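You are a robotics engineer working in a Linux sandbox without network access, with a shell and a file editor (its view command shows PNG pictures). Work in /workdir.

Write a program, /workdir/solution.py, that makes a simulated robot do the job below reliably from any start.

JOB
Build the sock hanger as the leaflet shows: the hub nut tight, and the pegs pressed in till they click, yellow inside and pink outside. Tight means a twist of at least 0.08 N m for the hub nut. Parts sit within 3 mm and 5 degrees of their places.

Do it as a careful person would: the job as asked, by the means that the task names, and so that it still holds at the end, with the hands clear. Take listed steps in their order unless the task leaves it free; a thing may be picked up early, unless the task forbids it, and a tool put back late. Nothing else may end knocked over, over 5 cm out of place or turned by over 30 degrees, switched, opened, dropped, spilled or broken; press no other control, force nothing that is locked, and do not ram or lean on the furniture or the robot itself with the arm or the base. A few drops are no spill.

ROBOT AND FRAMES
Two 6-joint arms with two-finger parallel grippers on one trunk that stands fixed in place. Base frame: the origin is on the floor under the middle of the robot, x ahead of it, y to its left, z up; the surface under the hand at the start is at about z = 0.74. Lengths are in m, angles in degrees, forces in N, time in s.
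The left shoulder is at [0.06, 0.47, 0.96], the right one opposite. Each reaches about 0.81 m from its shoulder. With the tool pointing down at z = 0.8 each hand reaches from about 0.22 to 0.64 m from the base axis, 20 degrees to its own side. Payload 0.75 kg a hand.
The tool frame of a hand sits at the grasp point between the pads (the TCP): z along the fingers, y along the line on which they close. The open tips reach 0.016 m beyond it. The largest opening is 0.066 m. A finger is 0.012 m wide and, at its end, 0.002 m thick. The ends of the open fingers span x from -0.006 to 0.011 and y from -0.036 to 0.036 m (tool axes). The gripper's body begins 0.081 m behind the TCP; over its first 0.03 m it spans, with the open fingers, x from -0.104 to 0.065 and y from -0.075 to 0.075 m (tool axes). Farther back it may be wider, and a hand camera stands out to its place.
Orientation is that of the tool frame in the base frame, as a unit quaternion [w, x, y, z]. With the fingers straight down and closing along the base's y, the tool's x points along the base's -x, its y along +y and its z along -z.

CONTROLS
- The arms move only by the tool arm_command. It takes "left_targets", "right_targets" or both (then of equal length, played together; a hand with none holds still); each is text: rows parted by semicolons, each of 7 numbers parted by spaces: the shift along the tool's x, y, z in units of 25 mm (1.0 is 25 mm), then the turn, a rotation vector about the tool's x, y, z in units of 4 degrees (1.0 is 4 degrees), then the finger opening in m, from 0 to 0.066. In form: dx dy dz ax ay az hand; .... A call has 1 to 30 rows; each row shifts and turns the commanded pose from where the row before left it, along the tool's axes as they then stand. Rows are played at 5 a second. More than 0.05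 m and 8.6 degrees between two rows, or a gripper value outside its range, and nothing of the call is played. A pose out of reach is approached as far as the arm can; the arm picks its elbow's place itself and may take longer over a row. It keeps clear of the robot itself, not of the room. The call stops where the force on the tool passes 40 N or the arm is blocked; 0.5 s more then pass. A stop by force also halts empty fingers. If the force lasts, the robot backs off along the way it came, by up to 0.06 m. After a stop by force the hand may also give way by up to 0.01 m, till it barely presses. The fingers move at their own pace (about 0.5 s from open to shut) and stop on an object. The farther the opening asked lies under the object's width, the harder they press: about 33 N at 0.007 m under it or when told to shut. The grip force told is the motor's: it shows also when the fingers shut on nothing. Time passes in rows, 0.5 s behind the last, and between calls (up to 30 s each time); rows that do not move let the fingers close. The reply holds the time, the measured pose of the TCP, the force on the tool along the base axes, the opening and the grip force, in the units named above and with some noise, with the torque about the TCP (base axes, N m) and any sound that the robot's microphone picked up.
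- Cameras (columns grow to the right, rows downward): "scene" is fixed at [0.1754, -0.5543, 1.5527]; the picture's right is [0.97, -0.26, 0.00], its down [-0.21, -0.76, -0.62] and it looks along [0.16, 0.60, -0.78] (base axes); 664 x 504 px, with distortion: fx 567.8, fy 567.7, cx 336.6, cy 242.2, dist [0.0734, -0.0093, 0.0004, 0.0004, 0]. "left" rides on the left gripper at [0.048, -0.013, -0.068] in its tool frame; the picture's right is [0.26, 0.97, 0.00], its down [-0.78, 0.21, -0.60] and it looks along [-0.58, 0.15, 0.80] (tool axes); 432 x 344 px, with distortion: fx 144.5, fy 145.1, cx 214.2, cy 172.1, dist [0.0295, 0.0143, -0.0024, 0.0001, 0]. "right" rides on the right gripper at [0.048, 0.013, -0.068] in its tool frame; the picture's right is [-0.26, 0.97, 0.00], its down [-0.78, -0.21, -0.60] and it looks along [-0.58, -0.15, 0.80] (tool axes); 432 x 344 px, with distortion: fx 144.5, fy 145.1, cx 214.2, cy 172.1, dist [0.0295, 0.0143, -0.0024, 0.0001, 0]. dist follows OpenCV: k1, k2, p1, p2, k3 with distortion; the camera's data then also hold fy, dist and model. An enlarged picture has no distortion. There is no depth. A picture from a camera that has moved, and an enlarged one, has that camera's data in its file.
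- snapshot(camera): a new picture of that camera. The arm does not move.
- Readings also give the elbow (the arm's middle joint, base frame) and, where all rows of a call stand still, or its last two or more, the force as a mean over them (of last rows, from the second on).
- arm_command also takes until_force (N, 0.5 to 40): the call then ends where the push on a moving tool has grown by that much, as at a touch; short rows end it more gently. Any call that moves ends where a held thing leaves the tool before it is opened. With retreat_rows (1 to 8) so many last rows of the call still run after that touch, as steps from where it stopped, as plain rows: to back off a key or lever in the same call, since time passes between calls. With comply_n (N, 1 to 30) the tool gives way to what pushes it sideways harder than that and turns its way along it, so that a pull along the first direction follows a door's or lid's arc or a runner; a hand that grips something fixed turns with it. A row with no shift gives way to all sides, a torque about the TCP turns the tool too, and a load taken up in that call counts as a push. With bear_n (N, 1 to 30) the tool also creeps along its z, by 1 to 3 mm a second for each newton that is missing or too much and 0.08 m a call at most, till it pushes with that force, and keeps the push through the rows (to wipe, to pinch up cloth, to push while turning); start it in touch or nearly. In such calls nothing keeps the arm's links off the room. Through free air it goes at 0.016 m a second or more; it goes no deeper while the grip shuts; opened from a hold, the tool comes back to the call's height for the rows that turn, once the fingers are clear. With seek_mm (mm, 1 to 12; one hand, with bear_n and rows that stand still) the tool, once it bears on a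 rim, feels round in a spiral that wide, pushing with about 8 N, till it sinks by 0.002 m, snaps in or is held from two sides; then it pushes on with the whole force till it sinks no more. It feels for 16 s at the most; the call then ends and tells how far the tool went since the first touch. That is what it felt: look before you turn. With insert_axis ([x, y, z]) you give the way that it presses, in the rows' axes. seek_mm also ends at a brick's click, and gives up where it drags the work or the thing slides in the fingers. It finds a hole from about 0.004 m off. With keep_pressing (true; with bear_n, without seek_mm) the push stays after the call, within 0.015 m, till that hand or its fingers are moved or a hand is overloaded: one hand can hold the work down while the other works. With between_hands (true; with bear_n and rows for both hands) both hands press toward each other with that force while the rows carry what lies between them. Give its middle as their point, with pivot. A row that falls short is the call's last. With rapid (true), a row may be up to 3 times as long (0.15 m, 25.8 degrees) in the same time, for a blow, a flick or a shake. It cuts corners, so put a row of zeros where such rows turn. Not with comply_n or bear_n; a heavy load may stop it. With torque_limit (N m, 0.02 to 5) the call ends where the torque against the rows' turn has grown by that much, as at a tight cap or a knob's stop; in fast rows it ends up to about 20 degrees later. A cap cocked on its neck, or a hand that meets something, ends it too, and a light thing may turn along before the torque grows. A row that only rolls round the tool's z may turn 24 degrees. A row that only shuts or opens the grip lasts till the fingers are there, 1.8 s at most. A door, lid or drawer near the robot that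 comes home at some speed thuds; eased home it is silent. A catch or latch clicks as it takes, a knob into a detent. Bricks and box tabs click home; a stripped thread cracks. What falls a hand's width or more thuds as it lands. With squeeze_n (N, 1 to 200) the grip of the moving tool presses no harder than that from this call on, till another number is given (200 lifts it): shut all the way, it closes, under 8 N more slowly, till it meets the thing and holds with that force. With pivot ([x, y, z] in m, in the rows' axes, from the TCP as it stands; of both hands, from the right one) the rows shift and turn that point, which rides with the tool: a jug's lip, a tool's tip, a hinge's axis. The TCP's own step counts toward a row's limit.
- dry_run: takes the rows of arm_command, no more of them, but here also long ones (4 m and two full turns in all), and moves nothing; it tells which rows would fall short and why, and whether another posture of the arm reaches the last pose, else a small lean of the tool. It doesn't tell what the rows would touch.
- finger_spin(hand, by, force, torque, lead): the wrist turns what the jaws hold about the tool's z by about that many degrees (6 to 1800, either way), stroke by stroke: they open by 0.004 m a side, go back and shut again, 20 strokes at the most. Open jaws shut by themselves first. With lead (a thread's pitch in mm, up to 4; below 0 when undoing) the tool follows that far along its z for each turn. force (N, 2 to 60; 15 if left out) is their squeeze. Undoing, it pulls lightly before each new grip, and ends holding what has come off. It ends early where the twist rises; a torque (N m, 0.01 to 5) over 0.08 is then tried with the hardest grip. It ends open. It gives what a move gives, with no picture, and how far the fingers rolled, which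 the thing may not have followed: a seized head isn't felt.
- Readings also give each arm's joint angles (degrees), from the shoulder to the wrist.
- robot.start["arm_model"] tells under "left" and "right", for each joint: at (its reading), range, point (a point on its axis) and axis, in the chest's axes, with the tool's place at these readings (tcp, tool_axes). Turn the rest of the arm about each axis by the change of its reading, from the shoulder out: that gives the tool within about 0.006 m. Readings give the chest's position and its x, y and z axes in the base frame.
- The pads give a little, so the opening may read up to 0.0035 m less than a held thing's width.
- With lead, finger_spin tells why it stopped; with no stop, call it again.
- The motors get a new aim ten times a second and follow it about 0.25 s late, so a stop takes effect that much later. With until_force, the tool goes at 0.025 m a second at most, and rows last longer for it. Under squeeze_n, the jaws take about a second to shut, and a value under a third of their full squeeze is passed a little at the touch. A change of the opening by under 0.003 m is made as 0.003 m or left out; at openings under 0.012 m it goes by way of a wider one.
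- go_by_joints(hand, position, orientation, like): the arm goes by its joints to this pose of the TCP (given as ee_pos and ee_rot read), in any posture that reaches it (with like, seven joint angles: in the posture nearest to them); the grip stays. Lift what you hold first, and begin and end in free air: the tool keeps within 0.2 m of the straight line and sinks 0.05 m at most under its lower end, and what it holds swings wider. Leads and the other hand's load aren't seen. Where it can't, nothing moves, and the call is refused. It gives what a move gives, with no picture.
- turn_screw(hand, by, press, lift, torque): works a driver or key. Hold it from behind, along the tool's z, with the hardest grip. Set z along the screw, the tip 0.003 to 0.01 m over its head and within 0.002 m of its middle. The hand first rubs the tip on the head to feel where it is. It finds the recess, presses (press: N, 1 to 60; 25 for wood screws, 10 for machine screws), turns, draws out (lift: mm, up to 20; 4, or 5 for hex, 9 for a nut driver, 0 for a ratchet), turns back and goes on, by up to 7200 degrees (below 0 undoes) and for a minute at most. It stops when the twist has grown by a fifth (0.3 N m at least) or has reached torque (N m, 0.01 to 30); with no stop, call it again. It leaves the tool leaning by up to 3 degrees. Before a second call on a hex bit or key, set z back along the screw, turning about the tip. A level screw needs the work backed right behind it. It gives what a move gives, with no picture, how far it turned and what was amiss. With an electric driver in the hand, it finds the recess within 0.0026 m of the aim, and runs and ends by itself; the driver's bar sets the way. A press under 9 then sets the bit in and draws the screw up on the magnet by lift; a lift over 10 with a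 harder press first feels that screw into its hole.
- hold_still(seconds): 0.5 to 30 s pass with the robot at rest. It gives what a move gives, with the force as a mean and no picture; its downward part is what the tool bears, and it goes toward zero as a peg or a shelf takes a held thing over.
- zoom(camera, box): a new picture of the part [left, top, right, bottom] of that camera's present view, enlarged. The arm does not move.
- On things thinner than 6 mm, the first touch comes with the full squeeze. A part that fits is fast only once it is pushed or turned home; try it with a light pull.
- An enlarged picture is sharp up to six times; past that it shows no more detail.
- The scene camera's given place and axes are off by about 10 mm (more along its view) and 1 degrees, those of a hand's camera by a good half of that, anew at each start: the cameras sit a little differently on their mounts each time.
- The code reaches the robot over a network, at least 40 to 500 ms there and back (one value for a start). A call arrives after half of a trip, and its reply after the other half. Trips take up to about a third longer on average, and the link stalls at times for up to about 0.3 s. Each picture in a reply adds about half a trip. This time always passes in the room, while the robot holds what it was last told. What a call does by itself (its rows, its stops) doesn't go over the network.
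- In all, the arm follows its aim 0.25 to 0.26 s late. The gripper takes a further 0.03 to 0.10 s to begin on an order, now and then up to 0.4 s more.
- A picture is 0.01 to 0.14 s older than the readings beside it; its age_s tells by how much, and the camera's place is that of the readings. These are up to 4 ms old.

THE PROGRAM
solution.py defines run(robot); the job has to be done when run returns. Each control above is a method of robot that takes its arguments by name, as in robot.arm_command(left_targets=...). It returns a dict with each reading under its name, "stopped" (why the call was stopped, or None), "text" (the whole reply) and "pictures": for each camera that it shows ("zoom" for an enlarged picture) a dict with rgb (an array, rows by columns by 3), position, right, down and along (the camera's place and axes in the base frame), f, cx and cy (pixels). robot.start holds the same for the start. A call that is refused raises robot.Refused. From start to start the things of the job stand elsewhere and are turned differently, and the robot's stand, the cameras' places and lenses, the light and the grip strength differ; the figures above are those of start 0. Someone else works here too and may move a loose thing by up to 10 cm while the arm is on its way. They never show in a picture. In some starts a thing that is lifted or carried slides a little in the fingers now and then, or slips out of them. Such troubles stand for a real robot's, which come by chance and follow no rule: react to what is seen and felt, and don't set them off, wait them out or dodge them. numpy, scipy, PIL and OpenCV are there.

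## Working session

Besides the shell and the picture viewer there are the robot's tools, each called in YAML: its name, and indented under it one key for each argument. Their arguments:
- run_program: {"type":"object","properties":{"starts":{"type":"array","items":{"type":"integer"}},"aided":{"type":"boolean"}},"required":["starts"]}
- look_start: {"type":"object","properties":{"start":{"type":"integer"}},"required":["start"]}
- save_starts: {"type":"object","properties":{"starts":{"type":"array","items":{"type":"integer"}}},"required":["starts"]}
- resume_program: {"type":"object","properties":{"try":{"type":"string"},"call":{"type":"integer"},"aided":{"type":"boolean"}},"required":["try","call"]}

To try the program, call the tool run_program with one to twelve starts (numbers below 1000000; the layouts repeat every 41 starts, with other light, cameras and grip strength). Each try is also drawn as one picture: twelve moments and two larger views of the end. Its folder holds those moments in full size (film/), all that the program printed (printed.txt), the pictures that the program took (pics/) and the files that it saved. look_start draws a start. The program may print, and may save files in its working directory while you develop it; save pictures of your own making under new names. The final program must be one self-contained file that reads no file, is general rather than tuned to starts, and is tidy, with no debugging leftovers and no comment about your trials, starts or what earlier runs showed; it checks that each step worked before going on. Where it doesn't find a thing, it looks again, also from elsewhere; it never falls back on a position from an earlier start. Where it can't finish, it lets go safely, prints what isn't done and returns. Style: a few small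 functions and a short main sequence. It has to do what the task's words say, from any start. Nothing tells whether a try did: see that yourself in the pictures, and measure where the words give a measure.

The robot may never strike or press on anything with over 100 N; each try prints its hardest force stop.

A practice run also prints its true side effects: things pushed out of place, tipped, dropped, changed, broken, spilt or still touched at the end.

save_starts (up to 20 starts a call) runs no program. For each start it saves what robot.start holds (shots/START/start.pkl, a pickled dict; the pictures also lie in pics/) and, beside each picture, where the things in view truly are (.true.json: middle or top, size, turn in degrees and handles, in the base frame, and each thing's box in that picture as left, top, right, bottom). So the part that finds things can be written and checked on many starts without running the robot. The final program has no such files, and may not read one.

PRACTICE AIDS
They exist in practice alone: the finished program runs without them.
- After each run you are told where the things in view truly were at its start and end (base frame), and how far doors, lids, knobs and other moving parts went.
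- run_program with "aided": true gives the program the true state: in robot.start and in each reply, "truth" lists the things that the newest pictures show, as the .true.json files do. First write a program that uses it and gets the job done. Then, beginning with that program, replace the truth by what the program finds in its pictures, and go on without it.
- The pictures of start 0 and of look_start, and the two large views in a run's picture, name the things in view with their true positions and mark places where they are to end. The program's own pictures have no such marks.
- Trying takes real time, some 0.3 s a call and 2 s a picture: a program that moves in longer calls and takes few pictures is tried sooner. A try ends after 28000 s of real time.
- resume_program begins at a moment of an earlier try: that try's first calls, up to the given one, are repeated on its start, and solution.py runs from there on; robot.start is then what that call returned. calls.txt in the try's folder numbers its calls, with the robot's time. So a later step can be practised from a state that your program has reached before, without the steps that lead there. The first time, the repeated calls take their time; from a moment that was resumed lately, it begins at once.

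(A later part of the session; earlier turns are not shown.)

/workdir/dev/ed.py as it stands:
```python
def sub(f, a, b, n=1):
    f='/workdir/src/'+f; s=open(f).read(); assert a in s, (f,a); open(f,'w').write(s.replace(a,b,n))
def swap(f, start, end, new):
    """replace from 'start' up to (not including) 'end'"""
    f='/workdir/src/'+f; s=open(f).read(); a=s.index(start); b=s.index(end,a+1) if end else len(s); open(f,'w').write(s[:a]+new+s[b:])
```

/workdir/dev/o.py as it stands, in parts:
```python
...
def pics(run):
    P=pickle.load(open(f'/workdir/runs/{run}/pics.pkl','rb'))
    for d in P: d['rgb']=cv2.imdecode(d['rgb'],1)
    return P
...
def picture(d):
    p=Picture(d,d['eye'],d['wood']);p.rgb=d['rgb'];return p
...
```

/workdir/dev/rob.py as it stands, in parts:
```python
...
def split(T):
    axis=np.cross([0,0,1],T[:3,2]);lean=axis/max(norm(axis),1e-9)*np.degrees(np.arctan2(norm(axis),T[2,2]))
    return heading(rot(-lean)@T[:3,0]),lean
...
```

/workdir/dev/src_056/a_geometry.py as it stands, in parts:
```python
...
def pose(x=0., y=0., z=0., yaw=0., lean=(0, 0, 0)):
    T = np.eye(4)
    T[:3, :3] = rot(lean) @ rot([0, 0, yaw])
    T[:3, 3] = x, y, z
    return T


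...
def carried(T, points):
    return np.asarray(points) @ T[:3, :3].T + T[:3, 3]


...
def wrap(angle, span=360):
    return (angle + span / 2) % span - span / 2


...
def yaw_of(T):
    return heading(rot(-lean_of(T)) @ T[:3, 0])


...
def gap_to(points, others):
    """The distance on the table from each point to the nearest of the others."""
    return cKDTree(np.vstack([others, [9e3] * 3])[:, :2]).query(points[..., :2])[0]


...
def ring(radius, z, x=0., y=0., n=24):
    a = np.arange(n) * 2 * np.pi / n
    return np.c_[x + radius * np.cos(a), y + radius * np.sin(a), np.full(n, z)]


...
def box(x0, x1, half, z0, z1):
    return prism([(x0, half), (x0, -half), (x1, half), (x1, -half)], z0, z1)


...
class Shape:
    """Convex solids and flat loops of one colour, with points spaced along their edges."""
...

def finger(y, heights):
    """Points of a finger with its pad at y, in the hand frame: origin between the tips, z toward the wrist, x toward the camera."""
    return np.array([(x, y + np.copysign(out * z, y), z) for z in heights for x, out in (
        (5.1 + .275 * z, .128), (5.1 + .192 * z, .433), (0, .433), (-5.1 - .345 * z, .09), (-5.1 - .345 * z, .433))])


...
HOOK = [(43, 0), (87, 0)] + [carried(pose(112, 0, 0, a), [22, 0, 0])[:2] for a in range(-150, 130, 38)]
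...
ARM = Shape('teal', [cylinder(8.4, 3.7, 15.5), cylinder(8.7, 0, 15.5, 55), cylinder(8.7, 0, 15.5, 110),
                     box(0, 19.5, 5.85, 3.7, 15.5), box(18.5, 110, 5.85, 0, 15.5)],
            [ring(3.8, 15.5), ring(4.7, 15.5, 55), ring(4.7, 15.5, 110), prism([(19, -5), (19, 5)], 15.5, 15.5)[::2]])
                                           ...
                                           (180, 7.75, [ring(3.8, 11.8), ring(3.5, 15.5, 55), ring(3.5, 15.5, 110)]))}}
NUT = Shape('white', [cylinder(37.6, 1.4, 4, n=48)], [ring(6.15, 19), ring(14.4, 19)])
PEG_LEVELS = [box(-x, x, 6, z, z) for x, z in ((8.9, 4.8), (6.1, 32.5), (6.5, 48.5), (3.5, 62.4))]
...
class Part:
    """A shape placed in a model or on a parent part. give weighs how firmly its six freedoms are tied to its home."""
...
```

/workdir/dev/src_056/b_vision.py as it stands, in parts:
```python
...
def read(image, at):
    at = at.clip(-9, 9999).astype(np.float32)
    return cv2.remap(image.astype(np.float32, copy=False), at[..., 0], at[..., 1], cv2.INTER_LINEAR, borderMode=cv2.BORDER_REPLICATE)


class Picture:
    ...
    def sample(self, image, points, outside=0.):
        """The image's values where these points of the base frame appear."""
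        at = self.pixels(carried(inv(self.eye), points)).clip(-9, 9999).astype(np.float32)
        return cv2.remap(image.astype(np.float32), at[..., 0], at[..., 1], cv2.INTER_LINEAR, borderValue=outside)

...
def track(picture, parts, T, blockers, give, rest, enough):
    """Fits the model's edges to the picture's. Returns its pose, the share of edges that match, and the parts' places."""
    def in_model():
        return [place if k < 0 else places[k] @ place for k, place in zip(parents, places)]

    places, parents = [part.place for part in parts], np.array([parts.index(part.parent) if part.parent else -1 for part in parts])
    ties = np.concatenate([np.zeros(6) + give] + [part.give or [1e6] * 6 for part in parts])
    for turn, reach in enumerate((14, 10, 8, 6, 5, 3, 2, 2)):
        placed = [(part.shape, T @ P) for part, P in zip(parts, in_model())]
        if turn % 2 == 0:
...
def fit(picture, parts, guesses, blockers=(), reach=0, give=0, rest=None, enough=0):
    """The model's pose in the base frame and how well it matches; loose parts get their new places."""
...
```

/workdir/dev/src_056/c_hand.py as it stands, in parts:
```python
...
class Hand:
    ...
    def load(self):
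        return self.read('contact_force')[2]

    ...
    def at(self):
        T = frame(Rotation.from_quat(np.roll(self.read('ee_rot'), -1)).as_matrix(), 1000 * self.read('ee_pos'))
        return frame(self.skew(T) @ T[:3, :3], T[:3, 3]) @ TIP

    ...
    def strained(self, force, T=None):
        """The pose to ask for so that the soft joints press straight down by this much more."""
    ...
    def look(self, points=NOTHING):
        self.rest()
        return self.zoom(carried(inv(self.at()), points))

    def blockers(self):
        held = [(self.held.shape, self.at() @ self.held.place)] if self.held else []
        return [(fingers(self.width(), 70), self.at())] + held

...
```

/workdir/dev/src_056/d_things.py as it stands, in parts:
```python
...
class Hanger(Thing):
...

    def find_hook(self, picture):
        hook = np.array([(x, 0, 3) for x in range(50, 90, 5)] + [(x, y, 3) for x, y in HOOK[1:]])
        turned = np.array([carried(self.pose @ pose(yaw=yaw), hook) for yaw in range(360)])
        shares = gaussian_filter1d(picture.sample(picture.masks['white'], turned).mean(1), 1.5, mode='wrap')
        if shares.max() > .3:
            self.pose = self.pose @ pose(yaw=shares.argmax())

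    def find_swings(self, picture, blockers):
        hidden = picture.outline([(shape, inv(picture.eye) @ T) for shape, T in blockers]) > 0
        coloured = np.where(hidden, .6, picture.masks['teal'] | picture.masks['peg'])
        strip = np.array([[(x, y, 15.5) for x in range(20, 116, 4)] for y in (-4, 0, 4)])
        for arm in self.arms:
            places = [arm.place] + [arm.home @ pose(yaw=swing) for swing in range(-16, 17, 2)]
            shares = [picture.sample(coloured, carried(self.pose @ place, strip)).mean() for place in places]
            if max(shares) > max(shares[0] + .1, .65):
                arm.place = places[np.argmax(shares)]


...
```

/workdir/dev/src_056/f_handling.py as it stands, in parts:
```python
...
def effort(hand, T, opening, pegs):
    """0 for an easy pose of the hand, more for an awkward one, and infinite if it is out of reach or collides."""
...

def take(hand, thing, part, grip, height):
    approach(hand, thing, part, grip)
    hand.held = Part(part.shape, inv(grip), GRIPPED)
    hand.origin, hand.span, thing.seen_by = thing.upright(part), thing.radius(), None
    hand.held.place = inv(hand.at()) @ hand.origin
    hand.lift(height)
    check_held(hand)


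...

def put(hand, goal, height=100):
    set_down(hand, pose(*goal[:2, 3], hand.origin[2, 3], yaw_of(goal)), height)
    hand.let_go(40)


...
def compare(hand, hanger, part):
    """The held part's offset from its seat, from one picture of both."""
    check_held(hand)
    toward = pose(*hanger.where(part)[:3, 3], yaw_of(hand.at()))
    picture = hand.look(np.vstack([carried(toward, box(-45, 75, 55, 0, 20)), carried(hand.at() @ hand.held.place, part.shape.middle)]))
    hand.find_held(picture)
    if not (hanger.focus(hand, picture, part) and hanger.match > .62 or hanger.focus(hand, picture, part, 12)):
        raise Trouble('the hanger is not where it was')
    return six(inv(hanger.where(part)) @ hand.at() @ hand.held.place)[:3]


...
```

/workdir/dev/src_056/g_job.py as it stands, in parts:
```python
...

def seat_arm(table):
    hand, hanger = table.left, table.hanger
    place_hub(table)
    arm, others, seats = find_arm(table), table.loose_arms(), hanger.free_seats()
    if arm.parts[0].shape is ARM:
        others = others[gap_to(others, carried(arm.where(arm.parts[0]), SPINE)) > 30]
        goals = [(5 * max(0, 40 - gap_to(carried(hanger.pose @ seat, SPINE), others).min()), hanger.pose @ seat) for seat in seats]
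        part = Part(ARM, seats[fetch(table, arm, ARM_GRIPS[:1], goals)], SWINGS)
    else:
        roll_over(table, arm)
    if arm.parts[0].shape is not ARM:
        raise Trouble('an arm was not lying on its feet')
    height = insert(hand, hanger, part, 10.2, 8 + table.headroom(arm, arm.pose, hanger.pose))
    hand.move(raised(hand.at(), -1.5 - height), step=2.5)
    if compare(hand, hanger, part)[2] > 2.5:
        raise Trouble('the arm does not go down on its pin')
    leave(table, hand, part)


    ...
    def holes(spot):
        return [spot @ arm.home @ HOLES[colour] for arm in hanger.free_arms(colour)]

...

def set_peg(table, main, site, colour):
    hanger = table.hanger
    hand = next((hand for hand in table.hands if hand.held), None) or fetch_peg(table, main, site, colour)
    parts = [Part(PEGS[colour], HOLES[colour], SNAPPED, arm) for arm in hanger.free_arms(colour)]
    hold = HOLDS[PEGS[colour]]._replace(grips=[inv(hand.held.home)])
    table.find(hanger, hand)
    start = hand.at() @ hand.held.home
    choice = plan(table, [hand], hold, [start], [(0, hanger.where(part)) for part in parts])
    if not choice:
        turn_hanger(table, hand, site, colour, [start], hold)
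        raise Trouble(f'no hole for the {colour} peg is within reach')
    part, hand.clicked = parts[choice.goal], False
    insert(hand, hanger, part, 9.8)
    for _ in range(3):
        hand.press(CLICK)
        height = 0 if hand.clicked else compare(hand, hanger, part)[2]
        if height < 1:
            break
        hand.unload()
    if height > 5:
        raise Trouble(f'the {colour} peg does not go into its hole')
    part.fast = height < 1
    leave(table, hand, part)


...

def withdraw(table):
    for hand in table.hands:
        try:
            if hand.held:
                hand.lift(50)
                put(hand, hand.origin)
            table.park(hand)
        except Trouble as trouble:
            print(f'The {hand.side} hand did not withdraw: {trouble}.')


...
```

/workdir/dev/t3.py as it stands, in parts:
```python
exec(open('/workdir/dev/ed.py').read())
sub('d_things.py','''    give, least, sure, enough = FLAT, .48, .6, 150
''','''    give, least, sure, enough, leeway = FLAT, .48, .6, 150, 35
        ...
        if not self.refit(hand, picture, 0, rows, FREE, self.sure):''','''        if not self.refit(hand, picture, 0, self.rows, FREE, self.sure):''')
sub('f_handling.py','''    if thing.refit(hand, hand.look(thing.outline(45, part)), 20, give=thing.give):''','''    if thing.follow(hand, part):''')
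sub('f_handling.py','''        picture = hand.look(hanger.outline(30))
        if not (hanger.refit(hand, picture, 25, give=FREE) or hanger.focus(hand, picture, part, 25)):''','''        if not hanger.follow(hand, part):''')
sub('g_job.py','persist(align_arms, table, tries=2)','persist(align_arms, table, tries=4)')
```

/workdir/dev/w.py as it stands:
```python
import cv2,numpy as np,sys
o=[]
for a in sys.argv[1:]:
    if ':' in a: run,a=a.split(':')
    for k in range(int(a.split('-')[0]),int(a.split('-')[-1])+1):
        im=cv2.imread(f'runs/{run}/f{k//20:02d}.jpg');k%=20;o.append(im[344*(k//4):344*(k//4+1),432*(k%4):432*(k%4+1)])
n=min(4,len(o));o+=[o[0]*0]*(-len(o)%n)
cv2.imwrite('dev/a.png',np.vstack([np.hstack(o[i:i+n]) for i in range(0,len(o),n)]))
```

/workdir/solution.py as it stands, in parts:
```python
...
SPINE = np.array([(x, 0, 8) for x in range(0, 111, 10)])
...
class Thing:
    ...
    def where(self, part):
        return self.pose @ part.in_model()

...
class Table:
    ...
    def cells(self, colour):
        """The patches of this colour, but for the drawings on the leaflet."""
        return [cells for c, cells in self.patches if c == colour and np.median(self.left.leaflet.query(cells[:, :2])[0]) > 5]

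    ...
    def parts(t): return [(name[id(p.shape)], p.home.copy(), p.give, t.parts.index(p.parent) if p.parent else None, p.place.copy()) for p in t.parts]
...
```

```bash
cd /workdir; sed -n 1,45p runs/056_start193/log.txt | cut -c1-170; python dev/w.py 056_start193:31-33 36-38 39-41 45-47
```

```text
fingers left [ 4.7 -4.4  6.2  0.  -0.3  0.1] f2
fingers right [-9.9  1.7 -3.6 -0.3 -0.2 -0.2] f4
 inspect hub f8 t57 [675. -95.] False q0.46 
 inspect hub f12 t64 [ 245. -430.] False q0.16 
 inspect hub f16 t70 [ 620. -445.] False q0.31 
 inspect hub f20 t75 [ 605. -300.] False q0.19 
 inspect hub f23 t108 [675. -95.] True q0.88 right [ 649.4 -105.9  744. ] 95 
 inspect peg board f25 t118 [ 420. -260.] True q0.87 right [ 389.9 -256.7  739.5] 4 
 inspect nut f28 t148 [ 225. -425.] False q0.14 
 inspect nut f30 t154 [ 600.  -442.5] True q0.74 right [ 607.5 -463.7  740.9] 0 
tilts [array([0., 0., 0.]), array([1.1, 2.5, 0. ])]
== seat_arm call 111 t154
   plan None calls 0 cpu 0.2 [ 649.4 -105.9] (35, 60)
   follow right hub f32 True q0.84 [0.8 2.2 2.6 0.2]
  hover f33 t184 right hub q0.83 lean 46 stretch 555 off [ 3.8  1.7 -1.7]
the fingers missed the hub; trying again
== seat_arm call 137 t191
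 inspect hub f36 t196 [ 647.3 -105.8] True q0.86 right [ 650.2 -107.3  743.5] 96 
   plan None calls 0 cpu 0.2 [ 650.2 -107.3] (35, 60)
   follow right hub f37 True q0.86 [0.2 1.9 3.2 0. ]
  hover f38 t227 right hub q0.83 lean 46 stretch 554 off [ 4.2 -1.3 -0.8]
the fingers missed the hub; trying again
== seat_arm call 168 t234
 inspect hub f42 t237 [ 648.3 -107.2] False q0.44 
 inspect hub f45 t270 [630. -80.] True q0.84 right [ 651.1 -107.1  743.3] 96 
   plan None calls 0 cpu 0.2 [ 651.1 -107.1] (35, 60)
   follow right hub f46 True q0.86 [-0.4  1.9  3.5  0.2]
  hover f47 t300 right hub q0.85 lean 46 stretch 554 off [-1.1 -0.   1.1]
  take f47 t307 right hub [ 649.5 -108.4  746.8] q0.85 gap 10.3 lean 46 [-0.2  0.3 -1.6]
  set_down f47 t314 [ 1.2 -4.   0.8 -0.5 -0.4 -0.2] F11
  put f47 t320 [375.    0.  743.3] 120 height 48
 inspect hub f50 t332 [375.   0.] True q0.80 left [389.3   4.4 741. ] 124 
   follow left hub f51 True q0.87 [-1.5  2.3  0.9 -0. ]
  hover f52 t357 left hub q0.87 lean 8 stretch 554 off [ 0.   0.4 -1. ]
  take f52 t365 left hub [388.2   2.1 742.3] q0.87 gap 10.3 lean 8 [-0.  -0.7  1.5]
  set_down f52 t372 [-2.2  1.9 -2.8  0.3  0.3 -0.1] F14
  put f52 t378 [435. 250. 741.] -160 height 48
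 inspect hub f55 t385 [435. 250.] True q0.76 left [441.5 246.9 741. ] -161 
 inspect arm f65 t399 [339.3 328.9] True q0.94 left [346.7 335.5 740.3] -121 (0, array([0., 0.]), 0)
   follow left arm f66 True q0.91 [ 0.9  1.9 -0.2  0.4]
  hover f67 t412 left arm q0.87 lean 0 stretch 355 off [1.  0.4 0.4]
  take f67 t419 left arm [375.9 380.5 739.8] q0.87 gap 10.7 lean 0 [ 1.   0.2 -0.2]
   follow left hub f68 True q0.79 [-1.5 -2.1  0.6  0.4]
  compare f71 t429 [ 3.9  1.5 61.5] q0.75 0.78 F0 [ 0.2  2.4 -0.4]
  compare f73 t434 [-4.7 -3.5 25.4] q0.81 0.75 F2 [0.1 2.1 1. ]
```

View /workdir/dev/a.png

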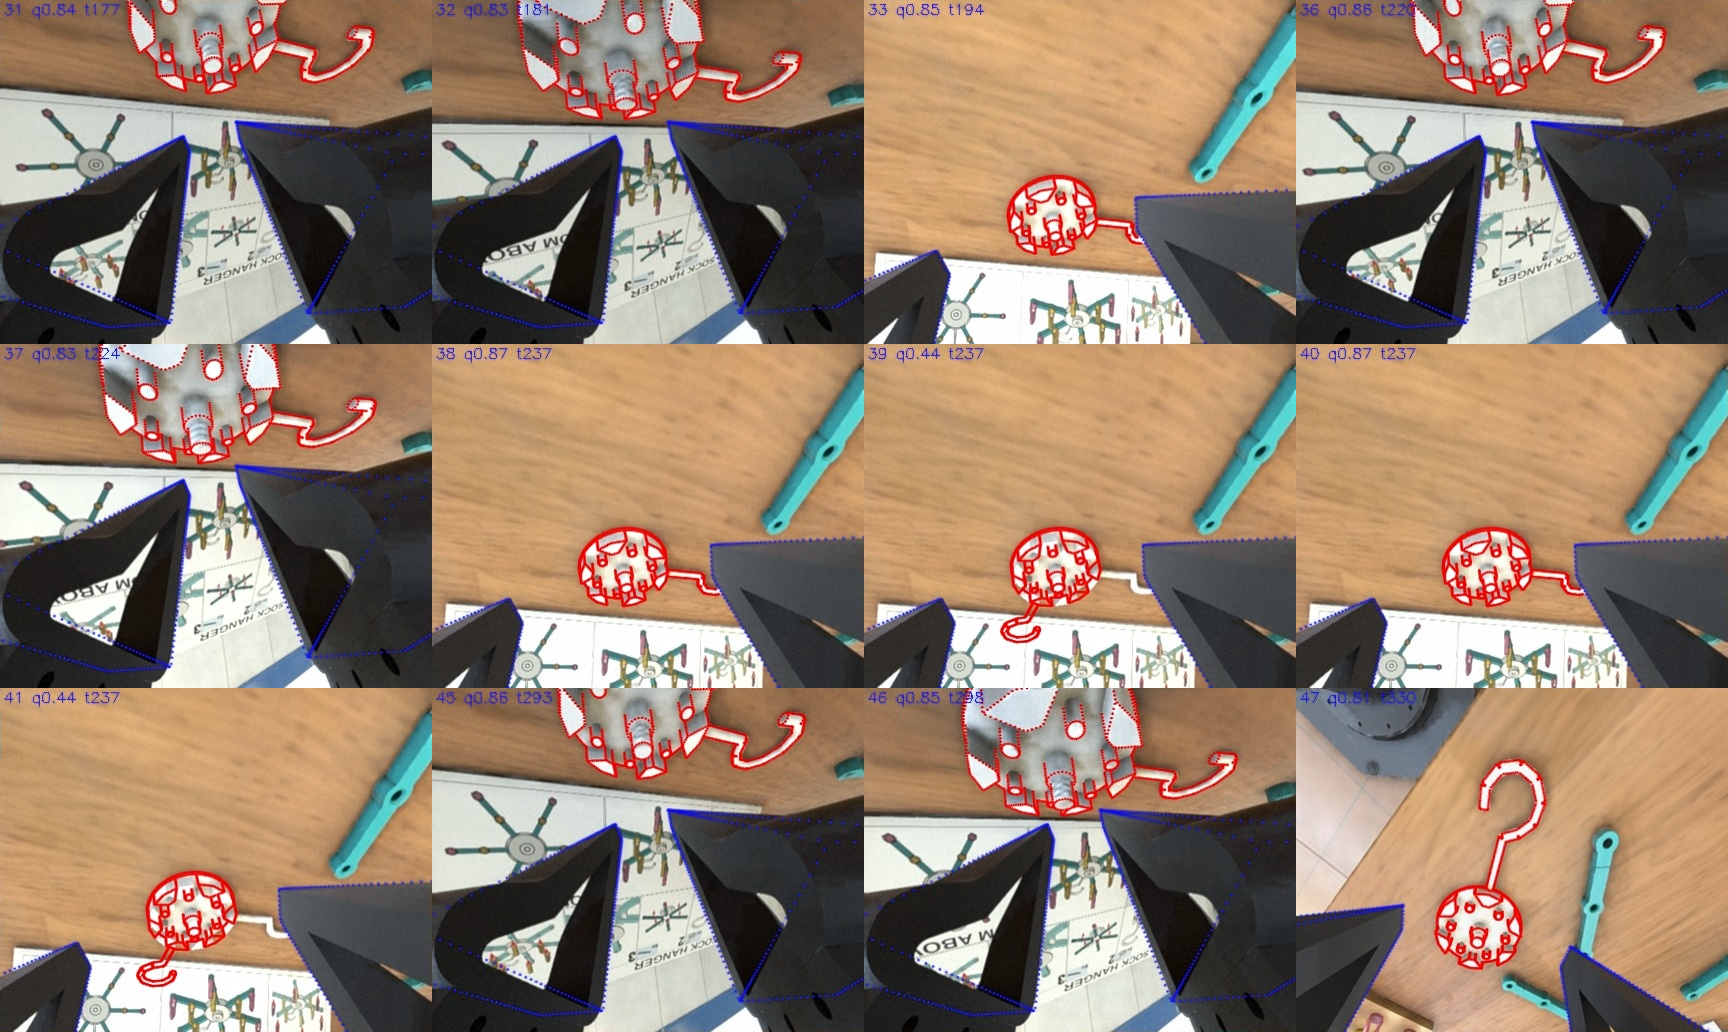

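```bash
cd /workdir; cat dev/o.py | head -30; cat > dev/t11.py <<'E'
exec(open('/workdir/dev/o.py').read())
import re
rows=[]
hook = np.array([(x, 0, 3) for x in range(50, 90, 5)] + [(x, y, 3) for x, y in HOOK[1:]])
for run in sorted(glob.glob('runs/056*')+glob.glob('runs/054*')):
    P=pickle.load(open(run+'/pics.pkl','rb'))
    L=re.findall(r'inspect hub f(\d+) t(\d+) \[.*?\] True q\S+ (\w+) \[(.*?)\] (-?\d+)',open(run+'/log.txt').read())
    for f,t,side,xyz,yaw in L[:4]+L[4::5]:
        i=max(k for k,d in enumerate(P) if d['frame']<int(f)); T=pose(*np.array(xyz.split(),float),float(yaw))
        d=P[i]; T=inv(d['eye'])@T; d=P[i-1]; T=P[i]['eye']@T
        p=picture(d)
        s=p.sample(p.masks['white'],np.array([carried(T@pose(yaw=y),hook) for y in range(360)])).mean(1)
        old=gaussian_filter1d(s,1.5,mode='wrap'); new=old-gaussian_filter1d(s,20,mode='wrap')
        far=abs(wrap(np.arange(360)))>20
        rows.append((wrap(old.argmax()),old.max(),old[far].max(),wrap(new.argmax()),new.max(),new[far].max()))
        r=rows[-1]
        if abs(r[0])>6 or abs(r[3])>6 or r[4]<.25: print(run,f,np.round(r,2).tolist())
A=np.array(rows); print(len(A)); np.set_printoptions(precision=2)
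for k in (1,2,4,5): print(k,np.percentile(A[:,k],[0,2,10,50,90,98,100]))
E
timeout 550 python dev/t11.py
```

```text
import glob,json,pickle,time,sys
for f in sorted(glob.glob('/workdir/src/[a-y]_*.py')): exec(open(f).read())
from PIL import Image
np.set_printoptions(precision=1, suppress=True, linewidth=220)
def loadpic(f):
    d=json.load(open(f.replace('.png','.json')));d['rgb']=np.array(Image.open(f).convert('RGB'))
    eye=frame(np.c_[d['right'],d['down'],d['along']],1000*np.array(d['position']));return d,eye
def pics(run):
    P=pickle.load(open(f'/workdir/runs/{run}/pics.pkl','rb'))
    for d in P: d['rgb']=cv2.imdecode(d['rgb'],1)
    return P
class Fake:
    def __init__(s,d): s.d=d;s.held=None;s.wood=d['wood']
    def at(s): return s.d['at']
    def width(s): return s.d['gap']
    def straighten(s,T): print('  lean',lean_of(T));return level(T)
    blockers=Hand.blockers
def picture(d):
    p=Picture(d,d['eye'],d['wood']);p.rgb=d['rgb'];return p
run=None
exec(open('/workdir/src/z_debug.py').read().split('_pinit')[0])
def show(n=4):
    o=[cv2.imdecode(a,1) for a in FILM];n=min(n,len(o));o+=[o[0]*0]*(-len(o)%n);cv2.imwrite('/workdir/dev/a.png',np.vstack([np.hstack(o[i:i+n]) for i in range(0,len(o),n)])[:,:,::-1])
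_fit=fit
def fit(picture, parts, guesses, blockers=(), *a, **kw):
    T, q = _fit(picture, parts, guesses, blockers, *a, **kw)
    draw(picture, [(p.shape, T @ p.in_model(), (255, 0, 0)) for p in parts] + [(m, P, (0, 0, 255)) for m, P in blockers], 'q%.2f' % q)
    return T, qTraceback (most recent call last):
  File "/workdir/dev/t11.py", line 11, in <module>
    p=picture(d)
  File "<string>", line 19, in picture
  File "<string>", line 19, in __init__
IndexError: index 1 is out of bounds for axis 1 with size 1
```

```bash
cd /workdir; sed -i "s/        p=picture(d)/        p=picture(dict(d,rgb=cv2.imdecode(d['rgb'],1)))/" dev/t11.py; timeout 550 python dev/t11.py
```

```text
runs/054_start128 7 [-146.0, 0.51, 0.51, 10.0, 0.35, 0.23]
runs/054_start149 7 [-114.0, 0.69, 0.69, 3.0, 0.48, 0.1]
runs/054_start155 31 [-1.0, 0.29, 0.14, -1.0, 0.23, 0.08]
runs/054_start160 7 [153.0, 0.94, 0.94, -2.0, 0.74, 0.36]
runs/056_start172 7 [-7.0, 0.63, 0.29, -7.0, 0.43, 0.08]
runs/056_start187 440 [-2.0, 0.26, 0.2, -2.0, 0.17, 0.16]
runs/056_start193 23 [-96.0, 0.69, 0.69, -9.0, 0.37, 0.17]
runs/056_start199 7 [-7.0, 0.7, 0.23, -7.0, 0.53, 0.11]
runs/056_start199 103 [39.0, 0.32, 0.32, 39.0, 0.25, 0.25]
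321
1 [0.26 0.45 0.58 0.87 0.94 0.95 0.97]
2 [0.06 0.08 0.12 0.25 0.37 0.51 0.94]
4 [0.17 0.31 0.43 0.65 0.73 0.75 0.76]
5 [0.02 0.03 0.05 0.17 0.24 0.27 0.36]
```

```bash
cd /workdir; cat > dev/tmp.py <<'E'
exec(open('/workdir/dev/ed.py').read())
sub('d_things.py','''    def find_hook(self, picture):
''','''    def find_hook(self, picture):
        """Turns the model so that its hook lies on a narrow white streak."""
''')
sub('d_things.py','''        shares = gaussian_filter1d(picture.sample(picture.masks['white'], turned).mean(1), 1.5, mode='wrap')
''','''        white = picture.sample(picture.masks['white'], turned).mean(1)
        shares = gaussian_filter1d(white, 1.5, mode='wrap') - gaussian_filter1d(white, 20, mode='wrap')
''')
sub('d_things.py','''    def find_swings(self, picture, blockers):
''','''    def find_swings(self, picture, blockers):
        """Swings each arm of the model about its pin onto its patch of colour."""
''')
sub('f_handling.py','''def take(hand, thing, part, grip, height):
''','''def take(hand, thing, part, grip, height):
    """Grips the part, lifts it by this height and checks that it came along."""
''')
sub('f_handling.py','''def put(hand, goal, height=100):
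''','''def put(hand, goal, height=100):
    """Sets the held part down level, as high as it lay before, and lets go."""
''')
sub('g_job.py','''def seat_arm(table):
''','''def seat_arm(table):
    """Takes a loose arm and slides its eye down a free pin of the hub."""
''')
sub('g_job.py','''def set_peg(table, main, site, colour):
''','''def set_peg(table, main, site, colour):
    """Presses one peg into an empty hole till it clicks. A peg that stays out is kept in the hand for the next try."""
''')
sub('g_job.py','''def withdraw(table):
''','''def withdraw(table):
    """Puts back what is still held, and takes both hands away from the work."""
''')
E
python dev/tmp.py; ./build.sh; python dev/lint.py; awk 'length>130{print FILENAME": "FNR": "$0}' src/[a-y]_*.py; grep -n "open(\|pickle\|truth\|print(" solution.py
```

```text
long track 40
unused def run
unused arg possible picture
unused arg hinders points
unused arg focus part
unused arg follow part
1650 lines; longest 139 over 130: 10 triple blanks 0 end "nger)}.')\n    withdraw(table)\n"
src/a_geometry.py: 157:     """Points of a finger with its pad at y, in the hand frame: origin between the tips, z toward the wrist, x toward the camera."""
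src/a_geometry.py: 177: ROLLS = {ARM: 0, **{Shape('teal', [carried(pose(z=z, lean=(roll, 0, 0)) @ pose(z=-7.75), solid) for solid in ARM.solids], loops): roll
src/b_vision.py: 8:     return cv2.remap(image.astype(np.float32, copy=False), at[..., 0], at[..., 1], cv2.INTER_LINEAR, borderMode=cv2.BORDER_REPLICATE)
src/b_vision.py: 119:     places, parents = [part.place for part in parts], np.array([parts.index(part.parent) if part.parent else -1 for part in parts])
src/b_vision.py: 154:     return T, good.sum() / max(enough, len(good)), places, [good[owner == k].mean() if len(i) > 30 else np.nan for k, i in enumerate(seen)]
src/c_hand.py: 245:                 T, match = fit(picture, [Part(held.shape)], [here @ held.place], self.blockers()[:1], reach, give, here @ held.home, 100)
src/f_handling.py: 169:     picture = hand.look(np.vstack([carried(toward, box(-45, 75, 55, 0, 20)), carried(hand.at() @ hand.held.place, part.shape.middle)]))
src/g_job.py: 97:                 cost = norm(cells[:, :2] - table.hanger.pose[:2, 3], axis=1).clip(0, 170) + 20 * (45 - gap_to(cells, arm.seated)).clip(0)
src/g_job.py: 134:         goals = [(5 * max(0, 40 - gap_to(carried(hanger.pose @ seat, SPINE), others).min()), hanger.pose @ seat) for seat in seats]
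src/g_job.py: 214:         setting = [[effort(hand, hand.strained(10, hole @ grip), hold.opening, pegs) for grip in hold.grips] for hole in holes(spot)]
1280:            print(f'{trouble}; trying again')
1632:            print(f'The {hand.side} hand did not withdraw: {trouble}.')
1648:        print(f'Not finished: {trouble}. Left: {undone(table.hanger)}.')
```

```bash
cd /workdir; cat > dev/tmp.py <<'E'
exec(open('/workdir/dev/ed.py').read())
sub('a_geometry.py','''    """Points of a finger with its pad at y, in the hand frame: origin between the tips, z toward the wrist, x toward the camera."""
''','''    """Points of a finger with its pad at y. The hand frame lies between the tips, z toward the wrist, x toward the camera."""
''')
swap('a_geometry.py','ROLLS = {','NUT = Shape','''UNDERSIDE = [ring(3.8, 11.8), ring(3.5, 15.5, 55), ring(3.5, 15.5, 110)]
ROLLS = {ARM: 0, **{rolled(ARM, pose(z=z, lean=(roll, 0, 0)) @ pose(z=-7.75), loops): roll
                    for roll, z, loops in ((90, 8.7, ()), (-90, 8.7, ()), (180, 7.75, UNDERSIDE))}}
''')
sub('a_geometry.py','''def finger(y, heights):
''','''def rolled(shape, T, loops):
    return Shape(shape.colour, [carried(T, solid) for solid in shape.solids], loops)


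def finger(y, heights):
''')
sub('b_vision.py','''    at = at.clip(-9, 9999).astype(np.float32)
    return cv2.remap(image.astype(np.float32, copy=False), at[..., 0], at[..., 1], cv2.INTER_LINEAR, borderMode=cv2.BORDER_REPLICATE)
''','''    image, at = image.astype(np.float32, copy=False), at.clip(-9, 9999).astype(np.float32)
    return cv2.remap(image, at[..., 0], at[..., 1], cv2.INTER_LINEAR, borderMode=cv2.BORDER_REPLICATE)
''')
sub('b_vision.py','''    places, parents = [part.place for part in parts], np.array([parts.index(part.parent) if part.parent else -1 for part in parts])
''','''    places = [part.place for part in parts]
    parents = np.array([parts.index(part.parent) if part.parent else -1 for part in parts])
''')
sub('b_vision.py','''    return T, good.sum() / max(enough, len(good)), places, [good[owner == k].mean() if len(i) > 30 else np.nan for k, i in enumerate(seen)]
''','''    matches = [good[owner == k].mean() if len(i) > 30 else np.nan for k, i in enumerate(seen)]
    return T, good.sum() / max(enough, len(good)), places, matches
''')
sub('b_vision.py','''"""Fits the model's edges to the picture's. Returns its pose, the share of edges that match, and the parts' places."""''',
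 '''"""Fits the model's edges to the picture's. Returns its pose, the share of edges that match, and the same for its parts."""''')
sub('c_hand.py','''                T, match = fit(picture, [Part(held.shape)], [here @ held.place], self.blockers()[:1], reach, give, here @ held.home, 100)
''','''                T, match = fit(picture, [Part(held.shape)], [here @ held.place], self.blockers()[:1],
                               reach, give, here @ held.home, 100)
''')
sub('f_handling.py','''    toward = pose(*hanger.where(part)[:3, 3], yaw_of(hand.at()))
    picture = hand.look(np.vstack([carried(toward, box(-45, 75, 55, 0, 20)), carried(hand.at() @ hand.held.place, part.shape.middle)]))
''','''    around = carried(pose(*hanger.where(part)[:3, 3], yaw_of(hand.at())), box(-45, 75, 55, 0, 20))
    picture = hand.look(np.vstack([around, carried(hand.at() @ hand.held.place, part.shape.middle)]))
''')
sub('g_job.py','''                cost = norm(cells[:, :2] - table.hanger.pose[:2, 3], axis=1).clip(0, 170) + 20 * (45 - gap_to(cells, arm.seated)).clip(0)
''','''                cost = norm(cells[:, :2] - table.hanger.pose[:2, 3], axis=1).clip(0, 170)
                cost += 20 * (45 - gap_to(cells, arm.seated)).clip(0)
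''')
sub('g_job.py','''        goals = [(5 * max(0, 40 - gap_to(carried(hanger.pose @ seat, SPINE), others).min()), hanger.pose @ seat) for seat in seats]
''','''        goals = [(5 * max(0, 40 - gap_to(carried(T, SPINE), others).min()), T) for T in (hanger.pose @ seat for seat in seats)]
''')
sub('g_job.py','''        setting = [[effort(hand, hand.strained(10, hole @ grip), hold.opening, pegs) for grip in hold.grips] for hole in holes(spot)]
''','''        setting = [[effort(hand, hand.strained(10, hole @ grip), hold.opening, pegs) for grip in hold.grips]
                   for hole in holes(spot)]
''')
E
python dev/tmp.py; ./build.sh; python dev/lint.py; diff -r dev/src_056 src | grep -c '^[<>]'
python - <<'E'
import glob,numpy as np
a={};b={}
exec(''.join(open(f).read() for f in sorted(glob.glob('dev/src_056/[a-y]_*.py'))),a); exec(open('solution.py').read(),b)
print([(r1==r2, np.allclose(s1.points,s2.points), s1.colour==s2.colour) for (s1,r1),(s2,r2) in zip(a['ROLLS'].items(),b['ROLLS'].items())])
E
timeout 200 python dev/t10.py 6 3; timeout 300 python dev/t4.py | tail -12
```

```text
long track 42
unused def run
unused arg possible picture
unused arg hinders points
unused arg focus part
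unused arg follow part
1659 lines; longest 130 over 130: 0 triple blanks 0 end "nger)}.')\n    withdraw(table)\n"
49
[(True, True, True), (True, True, True), (True, True, True), (True, True, True)]
Counter({'ok1': 5, 'ok2': 1}) 1 s
True 0.88 180 [564.  402.7 751.7] 63.86239412999521 [-10.9   0.4   0. ] 0 2.8 s
True 0.88 180 [561.8 403.9 751.6] 61.929308934300444 [-10.7   0.5   0. ] 0 3.1 s
True 0.89 180 [561.9 404.2 751.1] 62.26630418645602 [-10.5   0.4   0. ] 0 3.2 s
True 0.90 180 [561.5 404.7 751.4] 61.688516532287316 [-10.4   0.5   0. ] 0 3.3 s
True 0.88 180 [561.3 404.2 751.2] 61.55282490167365 [-10.8   0.5   0. ] 0 3.4 s
  lean [ 0.6 -0.8  0. ]
True 0.4911937377690802
True 0.7938144329896907 [24.2 -2.1 -0.4  0.   0.  -1.3] [606.3 349.2 863.7]
False 0.4522417153996101
True 0.8866799204771372 [24.1 -3.1 -0.5  0.   0.  -0.1] [605.3 341.2 862. ]
```

```bash
cd /workdir; cp -r src dev/src_057; cp solution.py dev/solution_057.py; md5sum solution.py
```

```text
527445bcf2047d4faced974458aa139b  solution.py
```

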